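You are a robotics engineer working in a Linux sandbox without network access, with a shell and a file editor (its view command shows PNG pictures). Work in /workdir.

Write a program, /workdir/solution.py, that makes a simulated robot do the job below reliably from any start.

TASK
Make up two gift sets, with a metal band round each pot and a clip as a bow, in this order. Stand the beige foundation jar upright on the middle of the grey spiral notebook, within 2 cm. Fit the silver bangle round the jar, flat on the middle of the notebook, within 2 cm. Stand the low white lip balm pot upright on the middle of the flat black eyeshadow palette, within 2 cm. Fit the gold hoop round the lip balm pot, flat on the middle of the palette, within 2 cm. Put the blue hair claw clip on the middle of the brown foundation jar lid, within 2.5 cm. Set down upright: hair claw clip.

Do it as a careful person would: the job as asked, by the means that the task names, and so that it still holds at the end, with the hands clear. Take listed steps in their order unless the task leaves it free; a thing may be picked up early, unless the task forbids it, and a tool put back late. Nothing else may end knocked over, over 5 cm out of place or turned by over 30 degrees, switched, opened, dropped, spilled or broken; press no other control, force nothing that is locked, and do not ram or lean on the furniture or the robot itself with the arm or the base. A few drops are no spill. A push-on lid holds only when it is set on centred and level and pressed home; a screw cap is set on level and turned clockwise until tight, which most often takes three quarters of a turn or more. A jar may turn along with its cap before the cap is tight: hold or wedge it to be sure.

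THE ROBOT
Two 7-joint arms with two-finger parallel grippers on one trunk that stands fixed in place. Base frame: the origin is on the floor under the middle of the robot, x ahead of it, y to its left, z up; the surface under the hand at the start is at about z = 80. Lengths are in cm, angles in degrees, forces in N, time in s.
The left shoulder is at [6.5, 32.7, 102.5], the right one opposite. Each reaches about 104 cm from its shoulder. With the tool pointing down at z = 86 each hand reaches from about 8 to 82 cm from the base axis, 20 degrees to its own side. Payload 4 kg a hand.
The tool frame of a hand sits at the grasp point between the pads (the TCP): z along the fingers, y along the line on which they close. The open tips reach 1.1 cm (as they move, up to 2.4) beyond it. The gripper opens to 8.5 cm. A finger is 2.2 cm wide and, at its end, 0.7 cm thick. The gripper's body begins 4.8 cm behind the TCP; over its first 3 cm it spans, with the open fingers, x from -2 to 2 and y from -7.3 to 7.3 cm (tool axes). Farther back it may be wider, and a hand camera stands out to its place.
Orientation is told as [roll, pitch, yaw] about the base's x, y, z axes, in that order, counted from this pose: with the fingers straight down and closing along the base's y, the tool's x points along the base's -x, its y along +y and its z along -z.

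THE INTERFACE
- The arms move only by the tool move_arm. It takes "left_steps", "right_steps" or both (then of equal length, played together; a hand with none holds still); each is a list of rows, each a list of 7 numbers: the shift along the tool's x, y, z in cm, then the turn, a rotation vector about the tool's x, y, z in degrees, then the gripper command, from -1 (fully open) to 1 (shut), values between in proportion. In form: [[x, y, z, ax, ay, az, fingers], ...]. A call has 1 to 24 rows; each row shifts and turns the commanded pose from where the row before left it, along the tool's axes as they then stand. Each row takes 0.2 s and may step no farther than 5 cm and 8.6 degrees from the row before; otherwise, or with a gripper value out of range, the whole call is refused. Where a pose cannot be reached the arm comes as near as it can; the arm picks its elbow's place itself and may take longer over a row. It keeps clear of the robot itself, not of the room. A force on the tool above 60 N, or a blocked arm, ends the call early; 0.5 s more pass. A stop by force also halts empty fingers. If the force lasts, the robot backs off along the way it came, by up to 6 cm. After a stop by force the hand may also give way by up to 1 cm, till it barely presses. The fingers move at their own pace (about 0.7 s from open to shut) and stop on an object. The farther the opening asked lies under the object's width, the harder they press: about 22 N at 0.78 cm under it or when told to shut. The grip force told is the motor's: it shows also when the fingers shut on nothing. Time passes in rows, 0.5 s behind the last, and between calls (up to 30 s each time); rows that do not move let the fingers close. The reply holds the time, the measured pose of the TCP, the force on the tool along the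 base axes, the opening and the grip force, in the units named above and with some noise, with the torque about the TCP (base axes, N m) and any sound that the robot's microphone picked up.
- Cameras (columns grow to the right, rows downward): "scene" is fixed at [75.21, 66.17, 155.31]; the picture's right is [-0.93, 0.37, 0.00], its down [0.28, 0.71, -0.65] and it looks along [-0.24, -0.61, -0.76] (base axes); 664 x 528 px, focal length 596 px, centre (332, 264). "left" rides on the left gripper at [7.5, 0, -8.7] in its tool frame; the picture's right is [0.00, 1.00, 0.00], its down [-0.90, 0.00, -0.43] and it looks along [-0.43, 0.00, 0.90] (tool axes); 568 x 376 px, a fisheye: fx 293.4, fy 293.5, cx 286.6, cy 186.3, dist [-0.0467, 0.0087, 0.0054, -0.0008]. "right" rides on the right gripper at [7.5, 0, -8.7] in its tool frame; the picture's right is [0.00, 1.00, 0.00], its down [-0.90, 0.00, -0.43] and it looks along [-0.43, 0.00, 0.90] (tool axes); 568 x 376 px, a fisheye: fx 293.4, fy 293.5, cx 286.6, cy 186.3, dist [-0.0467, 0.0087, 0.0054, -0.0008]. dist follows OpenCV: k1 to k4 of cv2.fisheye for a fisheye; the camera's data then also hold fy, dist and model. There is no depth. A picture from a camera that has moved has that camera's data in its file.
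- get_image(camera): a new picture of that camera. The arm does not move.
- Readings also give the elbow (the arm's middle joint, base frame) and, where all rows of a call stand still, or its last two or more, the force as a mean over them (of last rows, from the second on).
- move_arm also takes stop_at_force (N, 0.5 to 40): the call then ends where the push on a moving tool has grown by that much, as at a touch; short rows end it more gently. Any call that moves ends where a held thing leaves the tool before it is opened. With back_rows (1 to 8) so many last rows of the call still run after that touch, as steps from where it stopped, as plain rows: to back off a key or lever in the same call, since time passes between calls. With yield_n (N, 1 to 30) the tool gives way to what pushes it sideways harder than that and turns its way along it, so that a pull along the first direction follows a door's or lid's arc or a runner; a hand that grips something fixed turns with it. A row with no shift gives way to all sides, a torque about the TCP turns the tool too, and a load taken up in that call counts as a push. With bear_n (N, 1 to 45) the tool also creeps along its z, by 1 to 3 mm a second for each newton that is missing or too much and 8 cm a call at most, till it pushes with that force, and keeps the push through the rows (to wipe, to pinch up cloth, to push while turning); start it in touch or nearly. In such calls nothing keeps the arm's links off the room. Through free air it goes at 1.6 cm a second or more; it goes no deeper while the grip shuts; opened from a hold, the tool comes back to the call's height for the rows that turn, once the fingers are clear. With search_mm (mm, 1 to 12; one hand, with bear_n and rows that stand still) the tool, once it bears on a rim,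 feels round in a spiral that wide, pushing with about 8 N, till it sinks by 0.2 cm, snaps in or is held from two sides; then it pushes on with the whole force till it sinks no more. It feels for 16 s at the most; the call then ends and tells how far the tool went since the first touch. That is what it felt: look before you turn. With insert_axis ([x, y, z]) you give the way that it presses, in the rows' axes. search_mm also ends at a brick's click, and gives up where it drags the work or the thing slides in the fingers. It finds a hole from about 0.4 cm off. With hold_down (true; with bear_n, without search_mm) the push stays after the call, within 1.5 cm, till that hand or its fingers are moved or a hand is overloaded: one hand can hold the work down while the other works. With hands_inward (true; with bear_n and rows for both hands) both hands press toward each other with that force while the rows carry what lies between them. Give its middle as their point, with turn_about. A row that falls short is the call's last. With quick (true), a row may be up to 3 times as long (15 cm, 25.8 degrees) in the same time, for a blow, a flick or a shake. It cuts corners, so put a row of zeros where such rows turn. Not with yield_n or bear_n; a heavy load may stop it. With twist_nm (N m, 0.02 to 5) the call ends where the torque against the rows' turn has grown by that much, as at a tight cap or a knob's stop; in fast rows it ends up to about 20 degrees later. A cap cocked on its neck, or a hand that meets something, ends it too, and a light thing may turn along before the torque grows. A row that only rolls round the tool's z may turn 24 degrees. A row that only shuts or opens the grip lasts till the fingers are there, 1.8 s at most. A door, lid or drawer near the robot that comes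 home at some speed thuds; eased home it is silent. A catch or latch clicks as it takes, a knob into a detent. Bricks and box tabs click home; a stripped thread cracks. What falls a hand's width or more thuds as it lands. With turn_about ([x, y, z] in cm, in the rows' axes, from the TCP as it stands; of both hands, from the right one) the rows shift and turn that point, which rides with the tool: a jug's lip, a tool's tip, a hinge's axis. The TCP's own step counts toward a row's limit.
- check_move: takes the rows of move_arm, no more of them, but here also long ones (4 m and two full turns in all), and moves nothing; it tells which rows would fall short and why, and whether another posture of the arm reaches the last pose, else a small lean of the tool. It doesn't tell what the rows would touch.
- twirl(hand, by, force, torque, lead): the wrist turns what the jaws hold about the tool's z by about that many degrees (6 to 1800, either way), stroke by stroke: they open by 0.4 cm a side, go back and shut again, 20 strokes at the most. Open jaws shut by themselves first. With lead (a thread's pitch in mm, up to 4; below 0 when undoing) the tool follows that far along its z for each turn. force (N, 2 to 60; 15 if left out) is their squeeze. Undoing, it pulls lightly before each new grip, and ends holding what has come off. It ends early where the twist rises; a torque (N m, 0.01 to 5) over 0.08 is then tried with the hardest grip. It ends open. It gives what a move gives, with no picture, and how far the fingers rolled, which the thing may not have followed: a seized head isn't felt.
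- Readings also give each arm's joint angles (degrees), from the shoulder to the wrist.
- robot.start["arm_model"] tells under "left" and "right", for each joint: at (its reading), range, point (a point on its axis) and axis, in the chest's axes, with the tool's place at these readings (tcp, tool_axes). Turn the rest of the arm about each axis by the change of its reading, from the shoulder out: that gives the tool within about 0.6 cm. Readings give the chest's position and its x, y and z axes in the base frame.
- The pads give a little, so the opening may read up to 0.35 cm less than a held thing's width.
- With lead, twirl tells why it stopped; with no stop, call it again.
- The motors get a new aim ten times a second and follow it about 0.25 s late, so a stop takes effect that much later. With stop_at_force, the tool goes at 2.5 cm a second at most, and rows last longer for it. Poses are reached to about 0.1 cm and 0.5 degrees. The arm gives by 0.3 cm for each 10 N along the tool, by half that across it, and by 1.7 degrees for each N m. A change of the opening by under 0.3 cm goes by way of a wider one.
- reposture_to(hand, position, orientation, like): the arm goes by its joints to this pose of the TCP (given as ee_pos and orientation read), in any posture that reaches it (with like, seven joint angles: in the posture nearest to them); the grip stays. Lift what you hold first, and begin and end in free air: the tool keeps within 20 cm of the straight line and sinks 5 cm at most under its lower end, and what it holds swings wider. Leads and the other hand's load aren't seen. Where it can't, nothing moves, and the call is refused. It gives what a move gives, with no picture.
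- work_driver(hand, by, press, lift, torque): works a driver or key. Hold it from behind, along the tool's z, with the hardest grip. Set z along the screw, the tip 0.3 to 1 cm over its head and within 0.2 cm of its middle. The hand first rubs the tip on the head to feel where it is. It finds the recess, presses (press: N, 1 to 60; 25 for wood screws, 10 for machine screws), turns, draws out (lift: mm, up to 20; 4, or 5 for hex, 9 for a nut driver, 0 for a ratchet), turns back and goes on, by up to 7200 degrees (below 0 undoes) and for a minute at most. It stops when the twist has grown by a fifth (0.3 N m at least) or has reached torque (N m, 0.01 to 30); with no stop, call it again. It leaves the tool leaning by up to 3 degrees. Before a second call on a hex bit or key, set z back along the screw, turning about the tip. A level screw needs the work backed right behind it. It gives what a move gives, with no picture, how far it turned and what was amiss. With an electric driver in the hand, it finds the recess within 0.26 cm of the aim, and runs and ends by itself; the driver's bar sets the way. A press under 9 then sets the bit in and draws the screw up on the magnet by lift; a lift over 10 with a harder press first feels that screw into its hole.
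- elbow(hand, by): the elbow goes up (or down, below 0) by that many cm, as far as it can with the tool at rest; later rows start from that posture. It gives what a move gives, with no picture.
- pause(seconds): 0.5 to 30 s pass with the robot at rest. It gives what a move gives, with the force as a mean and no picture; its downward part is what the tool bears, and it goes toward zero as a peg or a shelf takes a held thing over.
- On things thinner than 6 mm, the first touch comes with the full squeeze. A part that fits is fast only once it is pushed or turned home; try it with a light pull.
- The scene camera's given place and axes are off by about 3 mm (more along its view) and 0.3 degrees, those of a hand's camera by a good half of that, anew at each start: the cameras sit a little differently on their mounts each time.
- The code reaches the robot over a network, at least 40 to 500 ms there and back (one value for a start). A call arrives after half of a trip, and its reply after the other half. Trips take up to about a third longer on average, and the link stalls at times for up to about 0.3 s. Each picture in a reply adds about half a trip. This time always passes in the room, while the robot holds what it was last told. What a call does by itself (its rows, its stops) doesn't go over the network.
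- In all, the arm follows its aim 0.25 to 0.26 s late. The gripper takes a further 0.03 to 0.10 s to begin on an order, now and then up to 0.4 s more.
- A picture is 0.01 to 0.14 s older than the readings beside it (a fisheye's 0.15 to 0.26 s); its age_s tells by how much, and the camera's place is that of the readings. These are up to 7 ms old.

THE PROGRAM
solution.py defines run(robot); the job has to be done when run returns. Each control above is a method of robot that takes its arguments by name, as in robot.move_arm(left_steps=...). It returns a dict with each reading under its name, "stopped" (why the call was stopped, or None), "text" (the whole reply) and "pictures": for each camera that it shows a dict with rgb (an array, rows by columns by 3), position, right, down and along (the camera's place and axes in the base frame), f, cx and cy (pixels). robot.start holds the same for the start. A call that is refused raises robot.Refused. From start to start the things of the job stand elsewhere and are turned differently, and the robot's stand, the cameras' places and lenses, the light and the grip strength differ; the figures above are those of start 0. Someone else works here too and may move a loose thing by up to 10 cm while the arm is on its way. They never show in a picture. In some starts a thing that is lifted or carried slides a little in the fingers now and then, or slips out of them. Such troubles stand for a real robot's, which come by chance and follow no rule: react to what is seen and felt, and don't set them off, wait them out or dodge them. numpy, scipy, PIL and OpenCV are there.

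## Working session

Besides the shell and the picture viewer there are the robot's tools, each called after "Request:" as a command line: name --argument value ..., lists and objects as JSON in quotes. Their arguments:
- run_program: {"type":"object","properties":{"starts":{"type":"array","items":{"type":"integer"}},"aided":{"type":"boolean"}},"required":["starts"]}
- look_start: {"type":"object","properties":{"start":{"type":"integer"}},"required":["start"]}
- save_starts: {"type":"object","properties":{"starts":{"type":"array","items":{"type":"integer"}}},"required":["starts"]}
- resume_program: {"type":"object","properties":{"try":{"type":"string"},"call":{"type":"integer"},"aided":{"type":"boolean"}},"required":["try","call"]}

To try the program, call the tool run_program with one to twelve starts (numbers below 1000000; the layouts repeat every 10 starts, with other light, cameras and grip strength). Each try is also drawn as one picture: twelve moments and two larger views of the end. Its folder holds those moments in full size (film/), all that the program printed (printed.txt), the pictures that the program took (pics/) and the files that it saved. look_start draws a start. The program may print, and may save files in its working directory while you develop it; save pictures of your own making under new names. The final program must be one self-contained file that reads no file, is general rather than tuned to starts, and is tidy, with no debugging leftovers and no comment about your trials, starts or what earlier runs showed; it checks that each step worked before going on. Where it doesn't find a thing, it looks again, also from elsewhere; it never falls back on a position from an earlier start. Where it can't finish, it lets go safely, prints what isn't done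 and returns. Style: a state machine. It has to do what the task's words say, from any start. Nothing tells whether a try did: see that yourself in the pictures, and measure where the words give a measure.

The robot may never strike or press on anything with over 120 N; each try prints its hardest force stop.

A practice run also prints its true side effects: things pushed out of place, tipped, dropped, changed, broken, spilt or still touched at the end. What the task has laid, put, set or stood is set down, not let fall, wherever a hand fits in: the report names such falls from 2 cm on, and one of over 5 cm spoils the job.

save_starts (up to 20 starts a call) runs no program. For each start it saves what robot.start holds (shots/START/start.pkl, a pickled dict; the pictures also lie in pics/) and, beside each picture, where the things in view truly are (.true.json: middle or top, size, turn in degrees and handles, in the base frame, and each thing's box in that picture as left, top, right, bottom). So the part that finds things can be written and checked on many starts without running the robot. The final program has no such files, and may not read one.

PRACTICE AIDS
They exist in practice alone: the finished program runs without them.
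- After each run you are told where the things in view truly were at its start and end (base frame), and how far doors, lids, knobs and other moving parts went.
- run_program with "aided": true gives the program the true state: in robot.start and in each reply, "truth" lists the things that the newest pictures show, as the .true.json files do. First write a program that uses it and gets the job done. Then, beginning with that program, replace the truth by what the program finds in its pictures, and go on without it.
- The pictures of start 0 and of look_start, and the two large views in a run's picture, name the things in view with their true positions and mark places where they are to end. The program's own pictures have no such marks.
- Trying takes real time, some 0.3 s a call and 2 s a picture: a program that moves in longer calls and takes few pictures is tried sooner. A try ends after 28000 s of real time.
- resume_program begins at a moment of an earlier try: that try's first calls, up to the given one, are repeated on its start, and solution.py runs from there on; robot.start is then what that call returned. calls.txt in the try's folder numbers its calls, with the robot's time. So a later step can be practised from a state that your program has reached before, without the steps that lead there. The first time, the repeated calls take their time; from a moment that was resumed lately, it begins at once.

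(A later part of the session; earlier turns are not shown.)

View /workdir/v/z0.png

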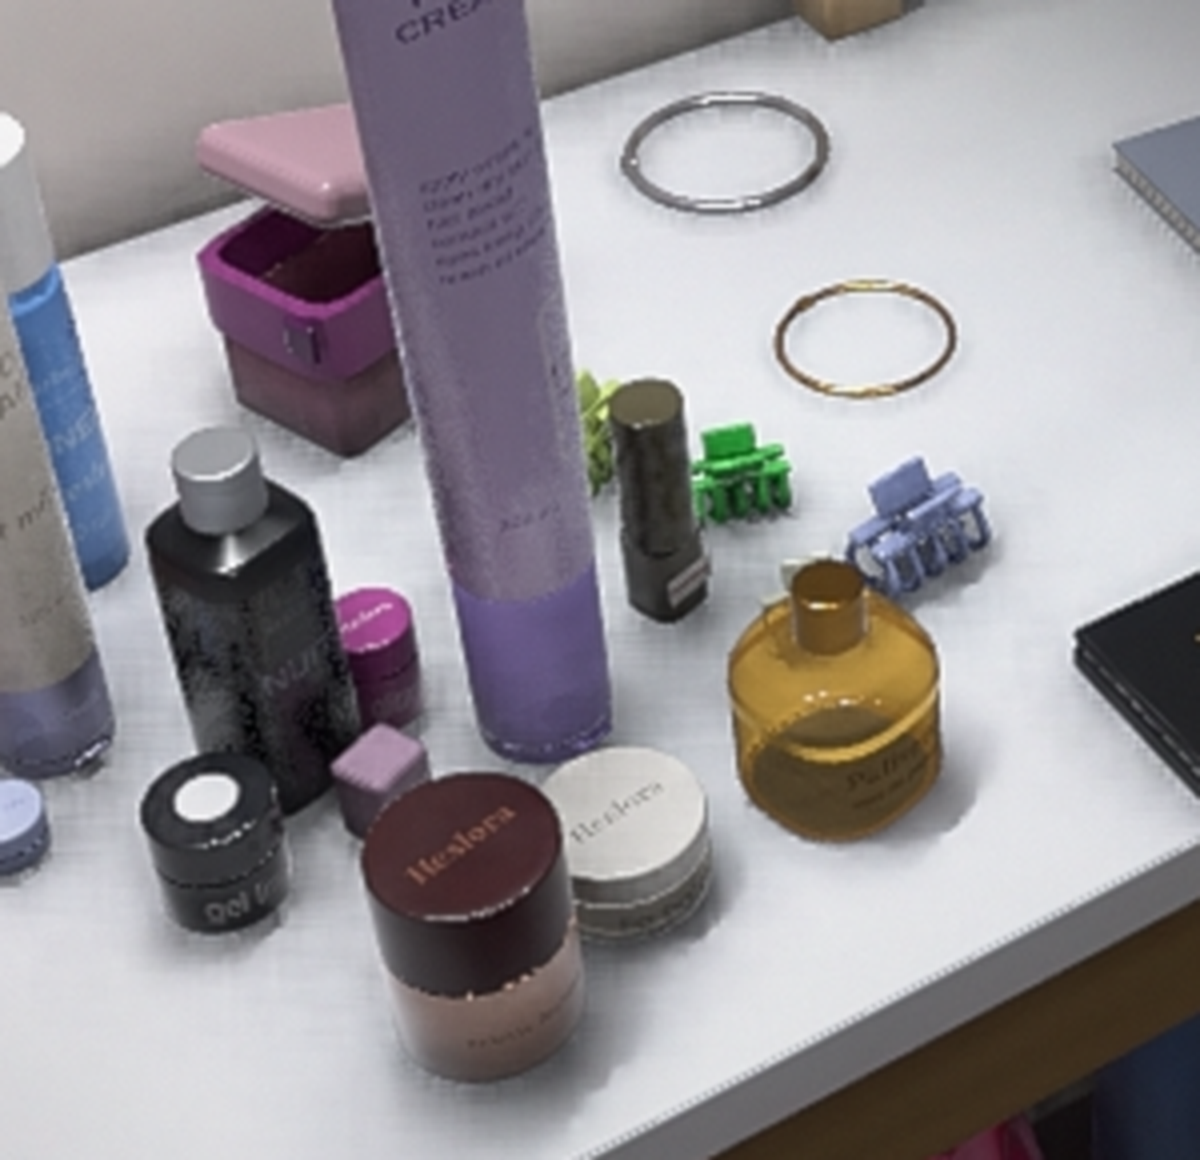

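View /workdir/v/z1.png

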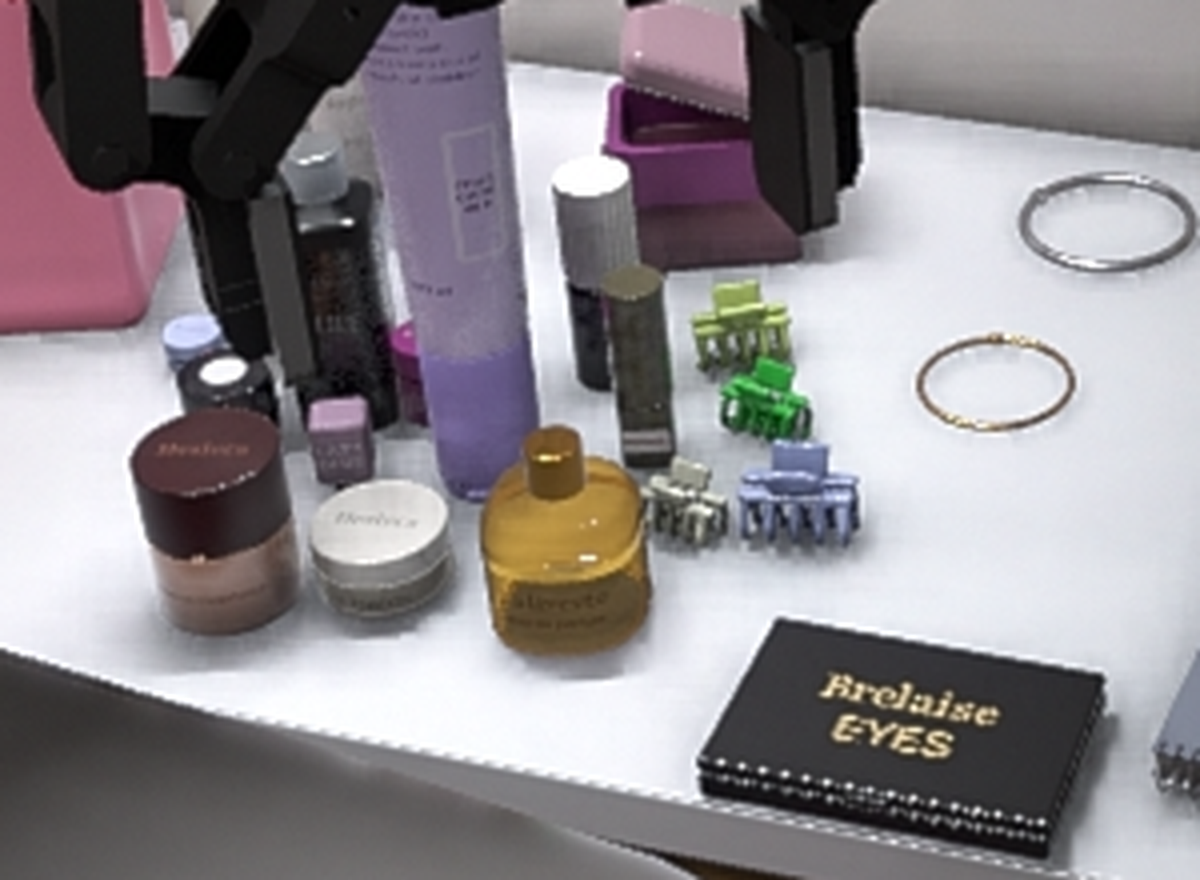

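View /workdir/v/h0.png

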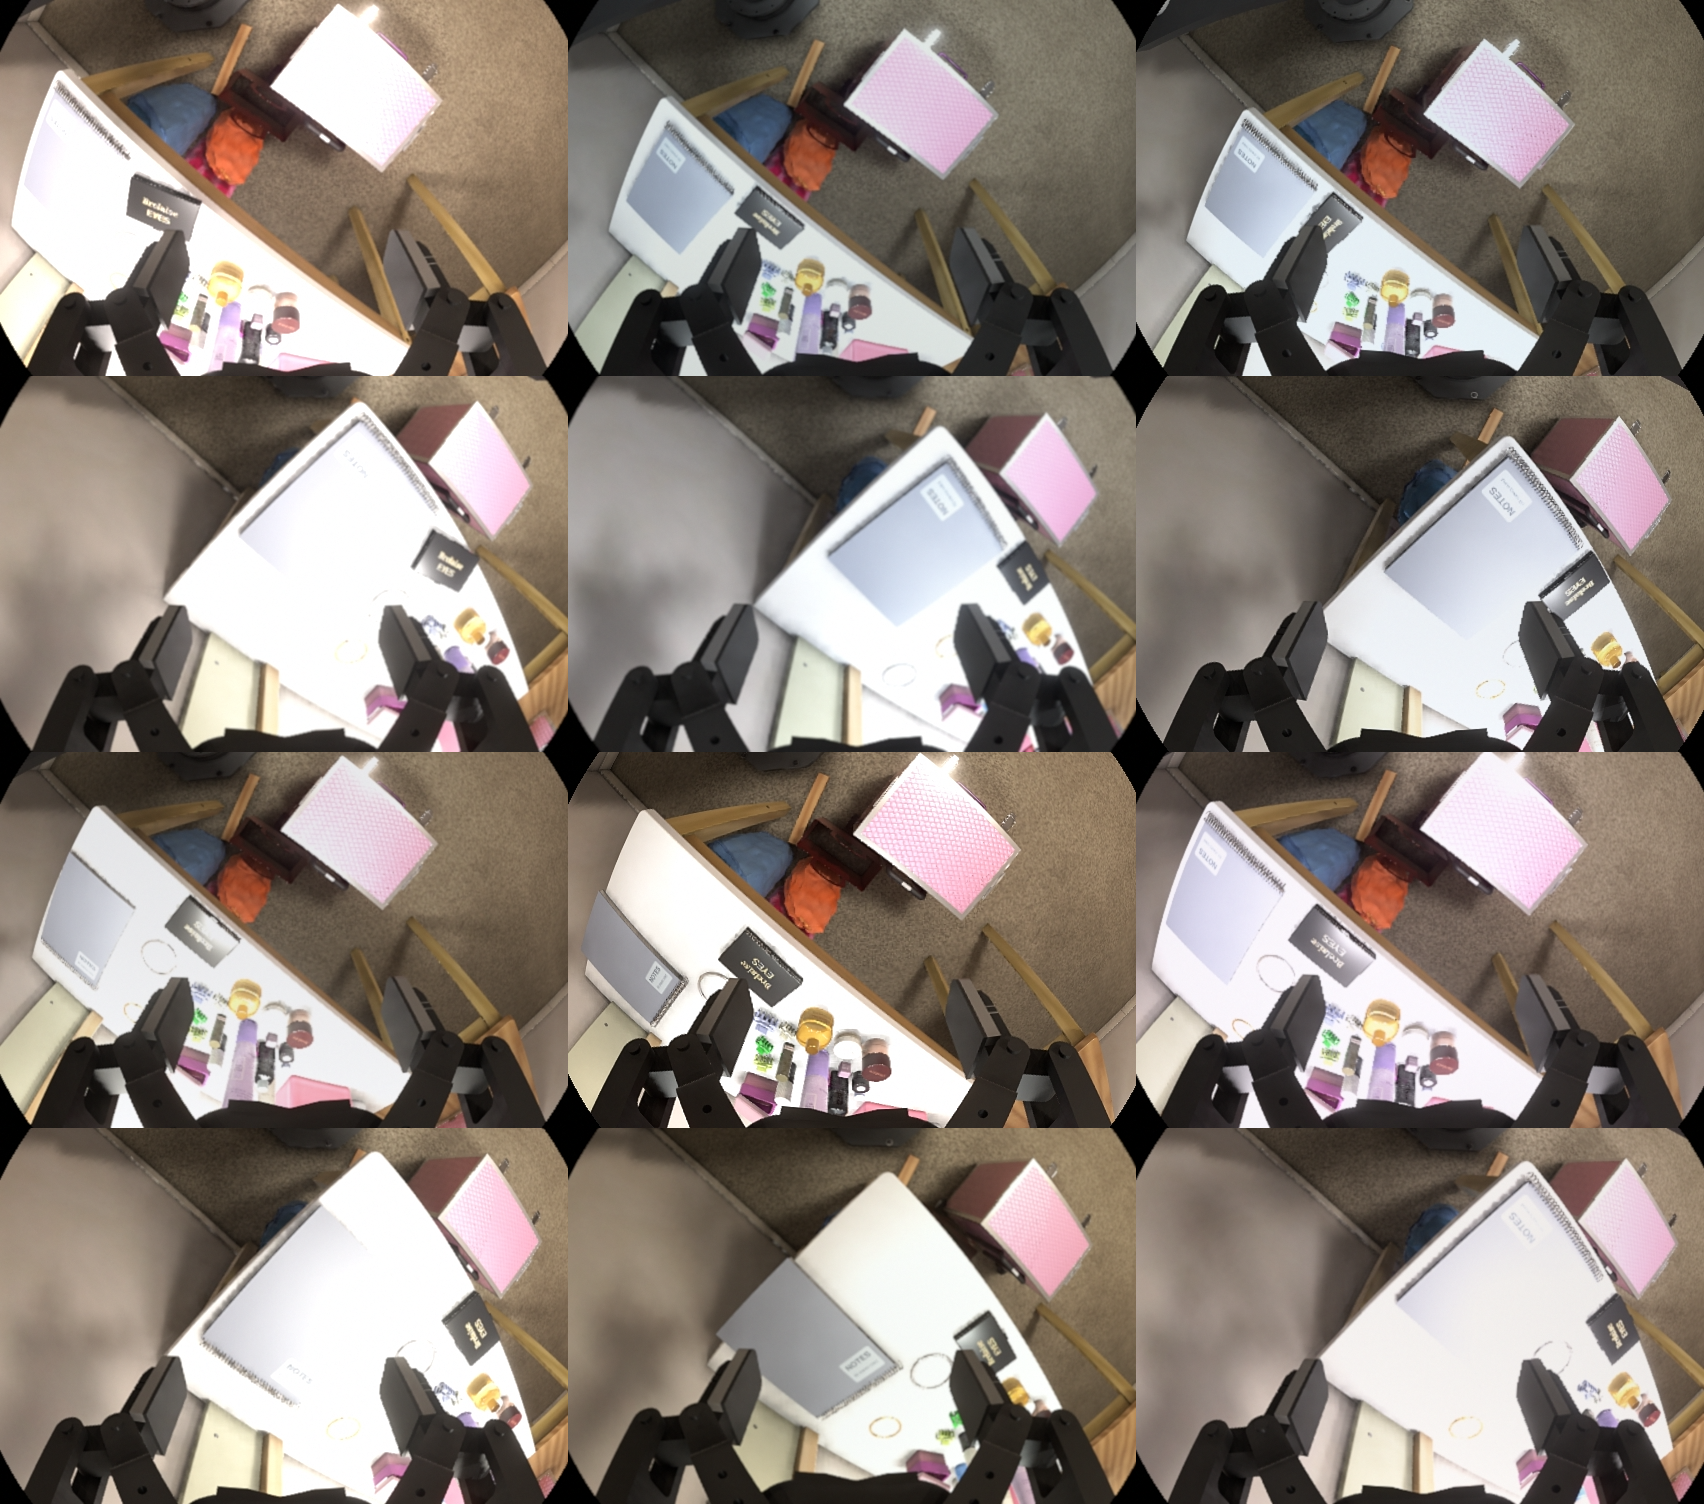

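```bash
mkdir -p /workdir/dev; cd /workdir; cat > dev/lib.py <<'EOF'
import numpy as np, cv2, json, pickle, glob
from PIL import Image
def load(path):
    c=json.load(open(path.replace('.png','.json')))
    for k in ('position','right','down','along'): c[k]=np.array(c[k],float)
    c['rgb']=np.array(Image.open(path).convert('RGB'))
    return c
def proj(c,P):
    d=np.asarray(P,float)-c['position']
    x,y,z=d@c['right'],d@c['down'],d@c['along']
    if c.get('model')=='fisheye':
        r=np.hypot(x,y)+1e-9; th=np.arctan2(r,z); k=c['dist']; t2=th*th
        s=th*(1+t2*(k[0]+t2*(k[1]+t2*(k[2]+t2*k[3]))))/r
        return np.stack([c['cx']+c['f']*x*s,c['cy']+c['fy']*y*s],-1)
    return np.stack([c['cx']+c['f']*x/z,c['cy']+c['f']*y/z],-1)
def ray(c,uv):
    uv=np.asarray(uv,float)
    x=(uv[...,0]-c['cx'])/c['f']; y=(uv[...,1]-c['cy'])/c.get('fy',c['f']); z=np.ones_like(x)
    if c.get('model')=='fisheye':
        rd=np.hypot(x,y)+1e-12; th=rd.copy(); k=c['dist']
        for _ in range(10):
            t2=th*th; th=rd/(1+t2*(k[0]+t2*(k[1]+t2*(k[2]+t2*k[3]))))
        x,y,z=x/rd*np.sin(th),y/rd*np.sin(th),np.cos(th)
    d=x[...,None]*c['right']+y[...,None]*c['down']+z[...,None]*c['along']
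    return d/np.linalg.norm(d,axis=-1,keepdims=True)
def onz(c,uv,z):
    d=ray(c,uv); return c['position']+d*((z-c['position'][2])/d[...,2])[...,None]
def ortho(c,x0,x1,y0,y1,z,res):
    # picture: up = +x, left = +y
    xs=np.arange(x1,x0,-res); ys=np.arange(y1,y0,-res)
    X,Y=np.meshgrid(xs,ys,indexing='ij')
    uv=proj(c,np.stack([X,Y,np.full_like(X,z)],-1)).astype(np.float32)
    return cv2.remap(c['rgb'],uv[...,0],uv[...,1],cv2.INTER_CUBIC)
def truth(s):
    T={}
    for c in ['scene','left','right']:
        for t in json.load(open(f'/workdir/shots/{s}/pics/000_{c}.true.json'))['things']:
            k=t['name']
            if k=='hair claw clip' and t['size'][0]<4: k='other clip'
            T[k]=t
    return T
def tri(rays):
    A=np.zeros((3,3));b=np.zeros(3)
    for o,d in rays:
        M=np.eye(3)-np.outer(d,d);A+=M;b+=M@o
    return np.linalg.solve(A,b)
EOF
python3 -c "
import sys; sys.path.insert(0,'dev')
from lib import *
ims=[]
for s in (3,10):
    c=load(f'shots/{s}/pics/000_scene.png')
    o=ortho(c,25,105,-35,50,80,0.1).copy()
    for x in range(30,105,10):
        cv2.line(o,(0,int((105-x)*10)),(850,int((105-x)*10)),(0,160,0),1); cv2.putText(o,str(x),(2,int((105-x)*10)-2),0,0.5,(255,0,0),1)
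    for y in range(-30,50,10):
        cv2.line(o,(int((50-y)*10),0),(int((50-y)*10),800),(0,160,0),1); cv2.putText(o,str(y),(int((50-y)*10)+2,795),0,0.5,(255,255,0),1)
    ims.append(o)
Image.fromarray(np.hstack(ims)).save('v/o0.png')
W=Image.new('RGB',(664*2,528*2))
for i,s in enumerate((13,14,15,18)):
    W.paste(Image.open(f'shots/{s}/pics/000_scene.png'),((i%2)*664,(i//2)*528))
W.save('v/m3.png')
"
```

```text
(no output)
```

View /workdir/v/o0.png

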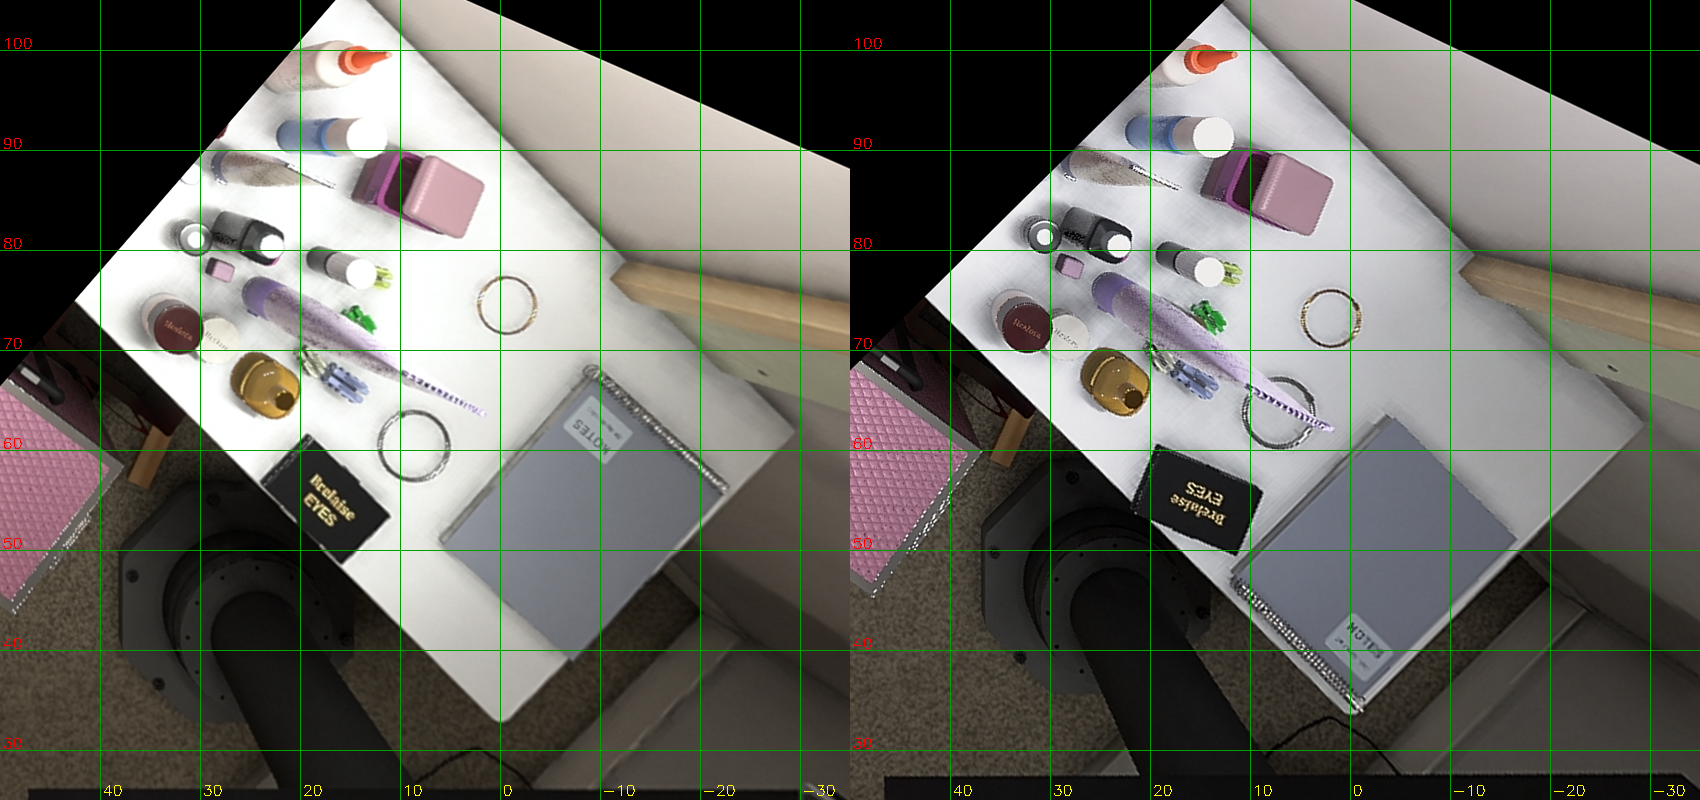

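View /workdir/v/m3.png

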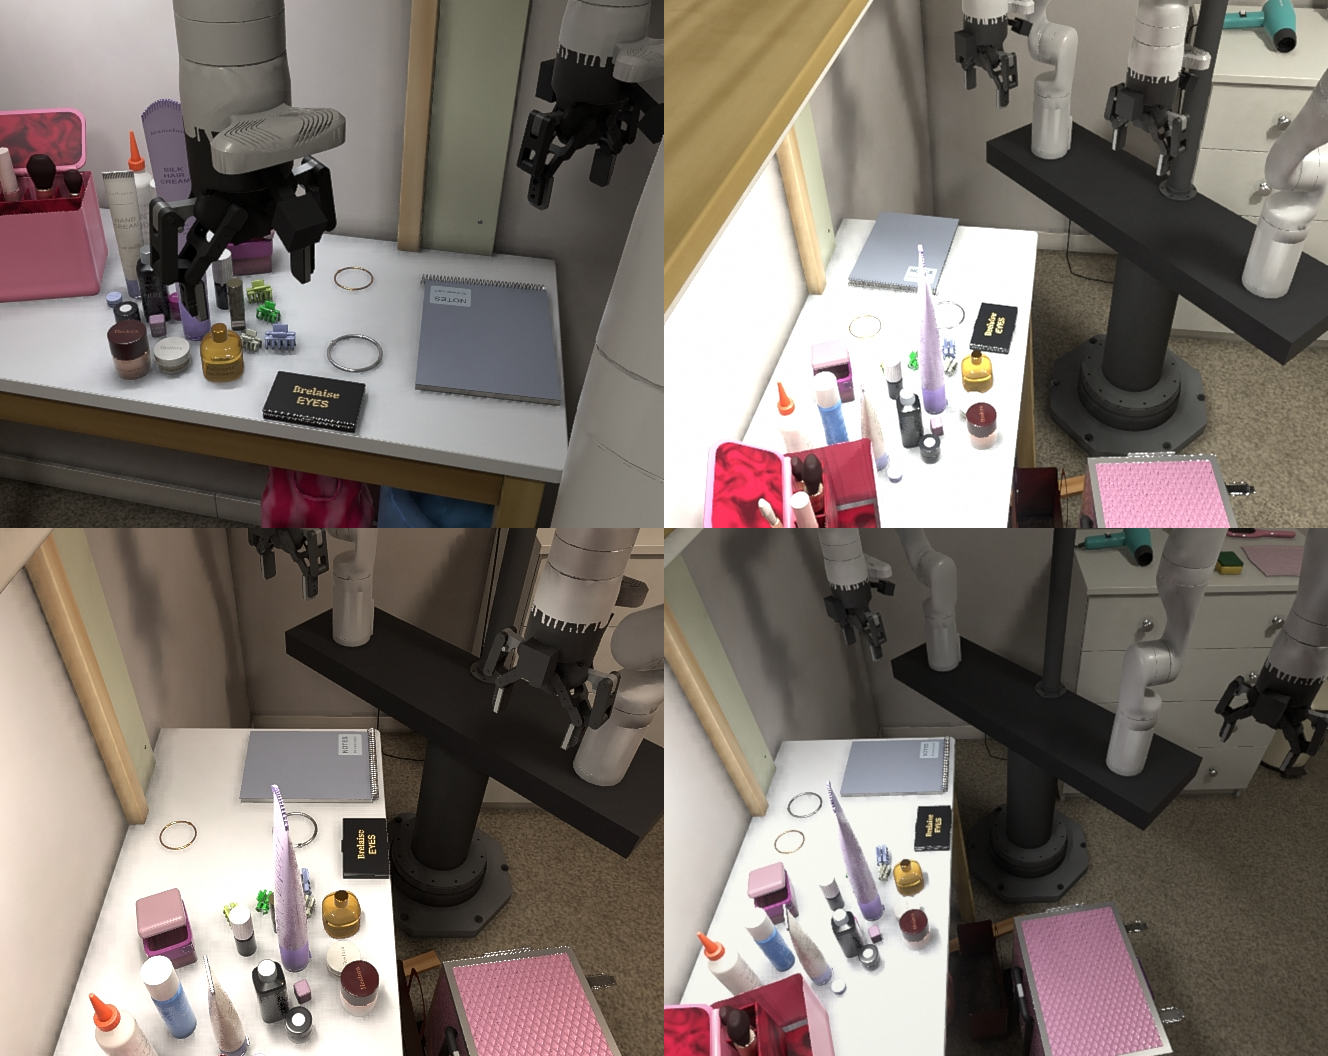

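```bash
cd /workdir; python3 -c "
import sys; sys.path.insert(0,'dev')
from lib import *
L=lambda s: load(f'shots/{s}/pics/000_scene.png')
# shelf front edge as plane from each view, in (v=(x-y)/sqrt2, z)
off={0:(0,0),3:(0,0),5:(0,0),8:(0,0),10:(0,0),14:(3.5,-3.5)}
for s,pts in ((5,[(330,5),(200,215),(5,490)]),(8,[(210,3),(130,150),(3,345)]),(14,[(205,3),(120,120),(3,290)]),(3,[(80,3),(3,115)]),(10,[(88,3),(3,160)])):
    c=L(s)
    for p in pts:
        d=ray(c,p); o=c['position']-np.array([*off[s],0])
        v0=(o[0]-o[1])/2**.5; dv=(d[0]-d[1])/2**.5
        print(s,p,'cam v,z',round(v0,1),o[2],' v at z=', {z:round(v0+dv*(z-o[2])/d[2],1) for z in (120,130,140,150)})
c=L(0); print('floor corner',onz(c,(368,175),0), onz(c,(420,190),0))
c=L(10); print('floor corner',onz(c,(240,178),0), onz(c,(330,178),0))
c=L(0); print('post foot',onz(c,(150,235),80),onz(c,(163,228),80),onz(c,(193,178),80))
"

```

```text
5 (330, 5) cam v,z -0.5 221.23  v at z= {120: np.float64(52.8), 130: np.float64(47.5), 140: np.float64(42.3), 150: np.float64(37.0)}
5 (200, 215) cam v,z -0.5 221.23  v at z= {120: np.float64(51.7), 130: np.float64(46.6), 140: np.float64(41.4), 150: np.float64(36.3)}
5 (5, 490) cam v,z -0.5 221.23  v at z= {120: np.float64(54.1), 130: np.float64(48.7), 140: np.float64(43.3), 150: np.float64(37.9)}
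8 (210, 3) cam v,z 15.9 181.67  v at z= {120: np.float64(55.6), 130: np.float64(49.1), 140: np.float64(42.7), 150: np.float64(36.3)}
8 (130, 150) cam v,z 15.9 181.67  v at z= {120: np.float64(55.0), 130: np.float64(48.7), 140: np.float64(42.3), 150: np.float64(36.0)}
8 (3, 345) cam v,z 15.9 181.67  v at z= {120: np.float64(56.6), 130: np.float64(50.0), 140: np.float64(43.4), 150: np.float64(36.8)}
14 (205, 3) cam v,z 18.3 173.74  v at z= {120: np.float64(60.1), 130: np.float64(52.3), 140: np.float64(44.5), 150: np.float64(36.8)}
14 (120, 120) cam v,z 18.3 173.74  v at z= {120: np.float64(61.0), 130: np.float64(53.1), 140: np.float64(45.1), 150: np.float64(37.2)}
14 (3, 290) cam v,z 18.3 173.74  v at z= {120: np.float64(61.0), 130: np.float64(53.1), 140: np.float64(45.1), 150: np.float64(37.2)}
3 (80, 3) cam v,z 26.5 160.81  v at z= {120: np.float64(60.1), 130: np.float64(51.8), 140: np.float64(43.6), 150: np.float64(35.4)}
3 (3, 115) cam v,z 26.5 160.81  v at z= {120: np.float64(61.6), 130: np.float64(53.0), 140: np.float64(44.4), 150: np.float64(35.8)}
10 (88, 3) cam v,z 29.9 156.66  v at z= {120: np.float64(60.7), 130: np.float64(52.3), 140: np.float64(43.9), 150: np.float64(35.5)}
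10 (3, 160) cam v,z 29.9 156.66  v at z= {120: np.float64(61.0), 130: np.float64(52.5), 140: np.float64(44.0), 150: np.float64(35.5)}
floor corner [ -3.90766388 -95.42061141   0.        ] [-18.9705006  -80.10183365   0.        ]
floor corner [ -0.81821489 -93.17849315   0.        ] [-25.87864337 -67.81140604   0.        ]
post foot [ 78.43583412 -11.68810636  80.        ] [ 76.00425917 -12.54397014  80.        ] [ 68.11690025 -23.61987419  80.        ]
```

```bash
cd /workdir; cat > dev/base.py <<'EOF'
import numpy as np, time, pickle
from scipy.spatial.transform import Rotation as Rot
R0=np.diag([-1.,1.,-1.])
def frame(heading,tilt,flip=False):
    R=Rot.from_euler('z',heading,degrees=True).as_matrix()@Rot.from_euler('y',-tilt,degrees=True).as_matrix()@R0
    return R@np.diag([-1.,-1.,1.]) if flip else R
def rpy(R): return [float(a) for a in Rot.from_matrix(R@R0).as_euler('xyz',degrees=True)]
class Arm:
    def __init__(s,robot,side):
        s.robot=robot;s.side=side;s.r=robot.start;s.g=1-2*min(s.r[side+'_width'],8.5)/8.5
    @property
    def p(s): return np.array(s.r[s.side+'_ee_pos'])
    @property
    def R(s): return Rot.from_euler('xyz',s.r[s.side+'_orientation'],degrees=True).as_matrix()@R0
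    def rows(s,p,R,step=4,turn=8):
        p0,Rc=s.p,s.R; rv=Rot.from_matrix(Rc.T@R).as_rotvec(degrees=True)
        n=int(max(1,np.ceil(np.linalg.norm(p-p0)/step),np.ceil(np.linalg.norm(rv)/turn)))
        out=[]
        for i in range(n):
            out.append([*map(float,Rc.T@(p-p0)/n),*map(float,rv/n),float(s.g)]); Rc=Rc@Rot.from_rotvec(rv/n,degrees=True).as_matrix()
        return out
    def go(s,p,R=None,step=4,**kw):
        p=np.array(p,float); R=s.R if R is None else R
        rows=s.rows(p,R,step)
        for i in range(0,len(rows),24):
            s.r=s.robot.move_arm(**{s.side+'_steps':rows[i:i+24]},**kw)
            if s.r['stopped']: break
        s.show(p,R); return s.r
    def show(s,p,R):
        print(s.side,'t',s.r['t'],'at',s.p,'err',np.round(s.p-p,2),round(np.degrees(Rot.from_matrix(s.R.T@R).magnitude()),1),'q',s.r[s.side+'_joint angles'],'F',s.r[s.side+'_force'],'w',s.r[s.side+'_width'],s.r['stopped'])
    def grip(s,w):
        s.g=1-2*w/8.5
        s.r=s.robot.move_arm(**{s.side+'_steps':[[0,0,0,0,0,0,s.g]]})
        print('grip',w,'->',s.r[s.side+'_width'],s.r[s.side+'_grasp_force'],s.r[s.side+'_force'],s.p)
    def repose(s,p,R,like=None):
        kw={} if like is None else {'like':like}
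        s.r=s.robot.reposture_to(hand=s.side,position=[float(a) for a in p],orientation=rpy(R),**kw); s.show(np.array(p),R)
EOF
cat dev/base.py > solution.py; cat >> solution.py <<'EOF'
def run(robot):
    L,Rr=Arm(robot,'left'),Arm(robot,'right')
    r=Rr.go([28,-25,108]); print(r['text'],list(r['pictures']),list(r))
    print(robot.check_move(left_steps=L.rows(np.array([58,22,112.]),frame(0,0)))['text'])
    L.go([50,25,104],frame(0,0)); r=robot.get_image(camera='left'); print(r['text'],list(r)); robot.get_image(camera='scene')
    L.go([50,25,104],frame(60,0)); robot.get_image(camera='scene')
    L.go([50,25,104],frame(120,0)); robot.get_image(camera='scene')
    L.go([50,25,104],frame(180,0)); robot.get_image(camera='scene');robot.get_image(camera='left')
    L.go([50,0,104],frame(-40,15,True)); robot.get_image(camera='left')
    L.go([62,5,104],frame(-30,25,True)); robot.get_image(camera='left')
    L.go([72,0,92],frame(-30,25,True)); robot.get_image(camera='left');robot.get_image(camera='scene')
    L.go([60,15,100],frame(-30,25,True)); robot.get_image(camera='left')
    L.go([62,30,100],frame(-10,30,True)); robot.get_image(camera='left')
    L.go([70,40,100],frame(0,30,True)); robot.get_image(camera='left');robot.get_image(camera='scene')
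EOF
```

```text
(no output)
```

Request:
run_program --starts '[0]' --aided true

```text
start 0: the program ran to its end; ended at 21 s after 26 calls; force stops 0; side effects: none; picture: runs/002_start0/film.png
truly, at the start (base frame, cm): foundation jar middle [73.5, 33.9, 82.8], turned -120.0 degrees; spiral notebook middle [48.5, -1.7, 80.7], turned -135.0 degrees; bangle middle [63.3, 7.4, 80.2], turned -65.0 degrees; lip balm pot middle [71.6, 29.3, 81.1], turned -125.0 degrees; eyeshadow palette middle [54.9, 15.9, 80.4], turned 67.0 degrees; hoop earring middle [72.7, 2.1, 80.2], turned -64.0 degrees; hair claw clip middle [66.5, 16.6, 81.6], turned -125.0 degrees; foundation jar lid middle [73.5, 33.9, 84.7], turned -120.0 degrees; notebook cover middle [49.2, -1.8, 81.0], turned to -0.0 degrees (shut 0.0, open 180.0); eyeshadow palette lid middle [55.0, 15.9, 81.3], turned to -0.0 degrees (shut 0.0, open 120.0); perfume bottle cap middle [67.2, 24.4, 85.9], turned -120.0 degrees; perfume bottle middle [67.2, 24.4, 83.1], turned -120.0 degrees; hair cream tube middle [75.7, 24.4, 96.7], turned -117.0 degrees; lip balm pot lid middle [71.6, 29.3, 82.1], turned -125.0 degrees; hair claw clip middle [68.9, 20.1, 81.2], turned -147.0 degrees; hair claw jaw middle [67.6, 15.9, 81.4], turned to -0.0 degrees (shut 0.0, open 50.0)
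truly, at the end (base frame, cm): foundation jar middle [73.5, 33.9, 82.8], turned -120.0 degrees; spiral notebook middle [48.5, -1.7, 80.7], turned -135.0 degrees; bangle middle [63.3, 7.4, 80.2], turned -65.0 degrees; lip balm pot middle [71.6, 29.3, 81.1], turned -125.0 degrees; eyeshadow palette middle [54.9, 15.9, 80.4], turned 67.0 degrees; hoop earring middle [72.7, 2.1, 80.2], turned -64.0 degrees; hair claw clip middle [66.5, 16.6, 81.6], turned -125.0 degrees; foundation jar lid middle [73.5, 33.9, 84.7], turned -120.0 degrees; hair cream tube middle [75.7, 24.4, 96.7], turned -117.0 degrees; cologne bottle cap middle [81.9, 27.2, 90.2], turned -115.0 degrees; lip balm pot lid middle [71.6, 29.3, 82.1], turned -125.0 degrees; perfume bottle cap middle [67.2, 24.4, 85.9], turned -120.0 degrees; eyeliner pot lid middle [81.5, 31.6, 82.7], turned -120.0 degrees; cologne bottle middle [81.9, 27.2, 85.3], turned -115.0 degrees; lash glue box middle [78.3, 28.6, 81.3], turned -110.0 degrees; eyeliner pot middle [81.5, 31.6, 81.5], turned -120.0 degrees
truly, parts that move: notebook cover turns from 0 (shut) to 180 (open) degrees: -0 at the start, -0 to -0 on the way, -0 at the end; eyeshadow palette lid turns from 0 (shut) to 120 (open) degrees: -0 at the start, -0 to -0 on the way, -0 at the end; hair claw jaw turns from 0 (shut) to 50 (open) degrees: -0 at the start, -0 to -0 on the way, -0 at the end; hair claw jaw turns from 0 (shut) to 50 (open) degrees: -0 at the start, -0 to -0 on the way, -0 at the end; hair claw jaw turns from 0 (shut) to 50 (open) degrees: -0 at the start, -0 to -0 on the way, -0 at the end; hair claw jaw turns from 0 (shut) to 50 (open) degrees: -0 at the start, -0 to -0 on the way, -0 at the end; trinket box lid turns from 0 (shut) to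 110 (open) degrees: 21.8 at the start, 21.8 to 21.8 on the way, 21.8 at the end; hair claw jaw turns from 0 (shut) to 50 (open) degrees: -0 at the start, -0 to -0 on the way, -0 at the end
asp_force: 0.1
left_joint angles: [118.0, -36.7, 80.6, 96.5, 36.2, 90.3, 140.6]
left_elbow: [18.45, 54.23, 136.56]
right_ee_pos: [28.11, -24.98, 107.9]
right_orientation: [0.1, -0.1, 0.0]
right_force: [-0.8, -0.8, 1.0]
right_ft_torque: [-0.03, -0.02, -0.01]
right_width: 8.52
right_grasp_force: 0.1
right_joint angles: [0.8, -10.4, -14.7, 109.2, -2.7, 80.8, 165.1]
right_elbow: [-2.06, -33.82, 143.67]
right joints allow a turn about the tool's z of: [360.0, -10.0]
chest position: [0.0, -0.01, 102.47]
chest axes: [[1.0, -0.0001, 0.0], [0.0001, 1.0, 0.0], [0.0, 0.0, 1.0]] [] ['stopped', 'text', 't', 'left_ee_pos', 'left_orientation', 'left_force', 'left_ft_torque', 'left_width', 'left_grasp_force', 'left_joint angles', 'left_elbow', 'right_ee_pos', 'right_orientation', 'right_force', 'right_ft_torque', 'right_width', 'right_grasp_force', 'right_joint angles', 'right_elbow', "right joints allow a turn about the tool's z of", 'chest position', 'chest axes', 'truth', 'pictures']
every row is in reach
left t 3.4 at [ 50.13  25.2  103.86] err [ 0.13  0.2  -0.14] 0.1 q [143.6, -41.4, 95.7, 85.2, 41.2, 89.9, 133.7] F [-0.3, 0.4, 0.0] w 8.5 None
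taken ['stopped', 'text', 'taken', 'truth', 'pictures']
left t 5.8 at [ 49.89  24.66 104.08] err [-0.11 -0.34  0.08] 0.1 q [147.3, -31.8, 111.8, 85.1, 29.6, 83.0, 83.8] F [-0.3, 0.3, 0.3] w 8.5 None
left t 8.1 at [ 49.99  25.08 104.09] err [-0.01  0.08  0.09] 0.2 q [153.7, -25.5, 128.4, 84.9, 20.0, 79.1, 33.8] F [0.4, 0.5, -0.1] w 8.5 None
left t 10.4 at [ 49.91  25.07 103.97] err [-0.09  0.07 -0.03] 0.3 q [157.2, -23.9, 134.9, 84.9, 16.8, 78.3, -23.4] F [-0.8, 0.0, -0.7] w 8.5 None
left t 12.6 at [ 50.05   0.27 103.92] err [ 0.05  0.27 -0.08] 0.3 q [175.6, -36.0, 112.0, 82.0, 39.3, 70.4, -24.2] F [1.0, -0.3, 0.0] w 8.5 None
left t 14.1 at [ 61.93   4.82 103.92] err [-0.07 -0.18 -0.08] 0.2 q [168.9, -39.4, 115.1, 79.4, 46.2, 60.0, -26.1] F [-0.8, -0.7, 0.2] w 8.5 None
left t 16.4 at [70.65  0.7  93.89] err [-1.35  0.7   1.89] 0.1 q [175.3, -70.4, 90.1, 66.6, 85.7, 76.6, -33.8] F [0.0, -0.3, 0.8] w 8.5 None
left t 18.2 at [59.93 14.88 99.37] err [-0.07 -0.12 -0.63] 0.4 q [149.5, -62.4, 77.9, 96.1, 77.6, 78.5, -41.0] F [-0.2, 0.7, 1.0] w 8.5 None
left t 19.7 at [ 61.88  29.95 100.61] err [-0.12 -0.05  0.61] 0.7 q [131.9, -61.4, 75.3, 101.4, 81.1, 77.6, -50.4] F [-0.4, -0.4, -0.3] w 8.5 None
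left t 21.1 at [70.05 40.19 99.68] err [ 0.05  0.19 -0.32] 0.1 q [130.9, -65.2, 80.9, 86.7, 85.6, 77.1, -42.5] F [0.7, 0.0, -0.2] w 8.5 None
```

```bash
cd /workdir; ls runs/002_start0 runs/002_start0/pics; cat runs/002_start0/calls.txt | head -30; cat > dev/mont.py <<'EOF'
import sys,glob
from PIL import Image, ImageDraw
out,cols=sys.argv[1],int(sys.argv[2]); fs=sys.argv[3:]
ims=[Image.open(f).convert('RGB') for f in fs]
w=max(i.width for i in ims);h=max(i.height for i in ims)
W=Image.new('RGB',(w*cols,h*((len(ims)+cols-1)//cols)))
for k,(f,i) in enumerate(zip(fs,ims)):
    ImageDraw.Draw(i).text((4,4),'/'.join(f.split('/')[-3:]),fill=(255,0,0)); W.paste(i,(k%cols*w,k//cols*h))
W.save(out)
EOF
python3 dev/mont.py v/a.png 3 runs/002_start0/pics/*left.png; python3 dev/mont.py v/b.png 3 runs/002_start0/pics/*scene.png
```

```text
runs/002_start0:
calls.txt
film
film.png
pics
printed.txt
solution.py

runs/002_start0/pics:
000_left.json
000_left.png
000_right.json
000_right.png
000_scene.json
000_scene.png
004_left.json
004_left.png
005_scene.json
005_scene.png
007_scene.json
007_scene.png
009_scene.json
009_scene.png
011_scene.json
011_scene.png
012_left.json
012_left.png
014_left.json
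014_left.png
016_left.json
016_left.png
019_left.json
019_left.png
020_scene.json
020_scene.png
022_left.json
022_left.png
024_left.json
024_left.png
026_left.json
026_left.png
027_scene.json
027_scene.png
1 2.0 s move_arm
2 2.0 s check_move
3 3.4 s move_arm
4 3.4 s get_image
5 3.5 s get_image
6 5.8 s move_arm
7 5.8 s get_image
8 8.1 s move_arm
9 8.1 s get_image
10 10.4 s move_arm
11 10.4 s get_image
12 10.5 s get_image
13 12.6 s move_arm
14 12.6 s get_image
15 14.1 s move_arm
16 14.1 s get_image
17 16.4 s move_arm
18 16.4 s get_image
19 16.5 s get_image
20 18.2 s move_arm
21 18.2 s get_image
22 19.7 s move_arm
23 19.7 s get_image
24 21.1 s move_arm
25 21.2 s get_image
26 21.3 s get_image
```

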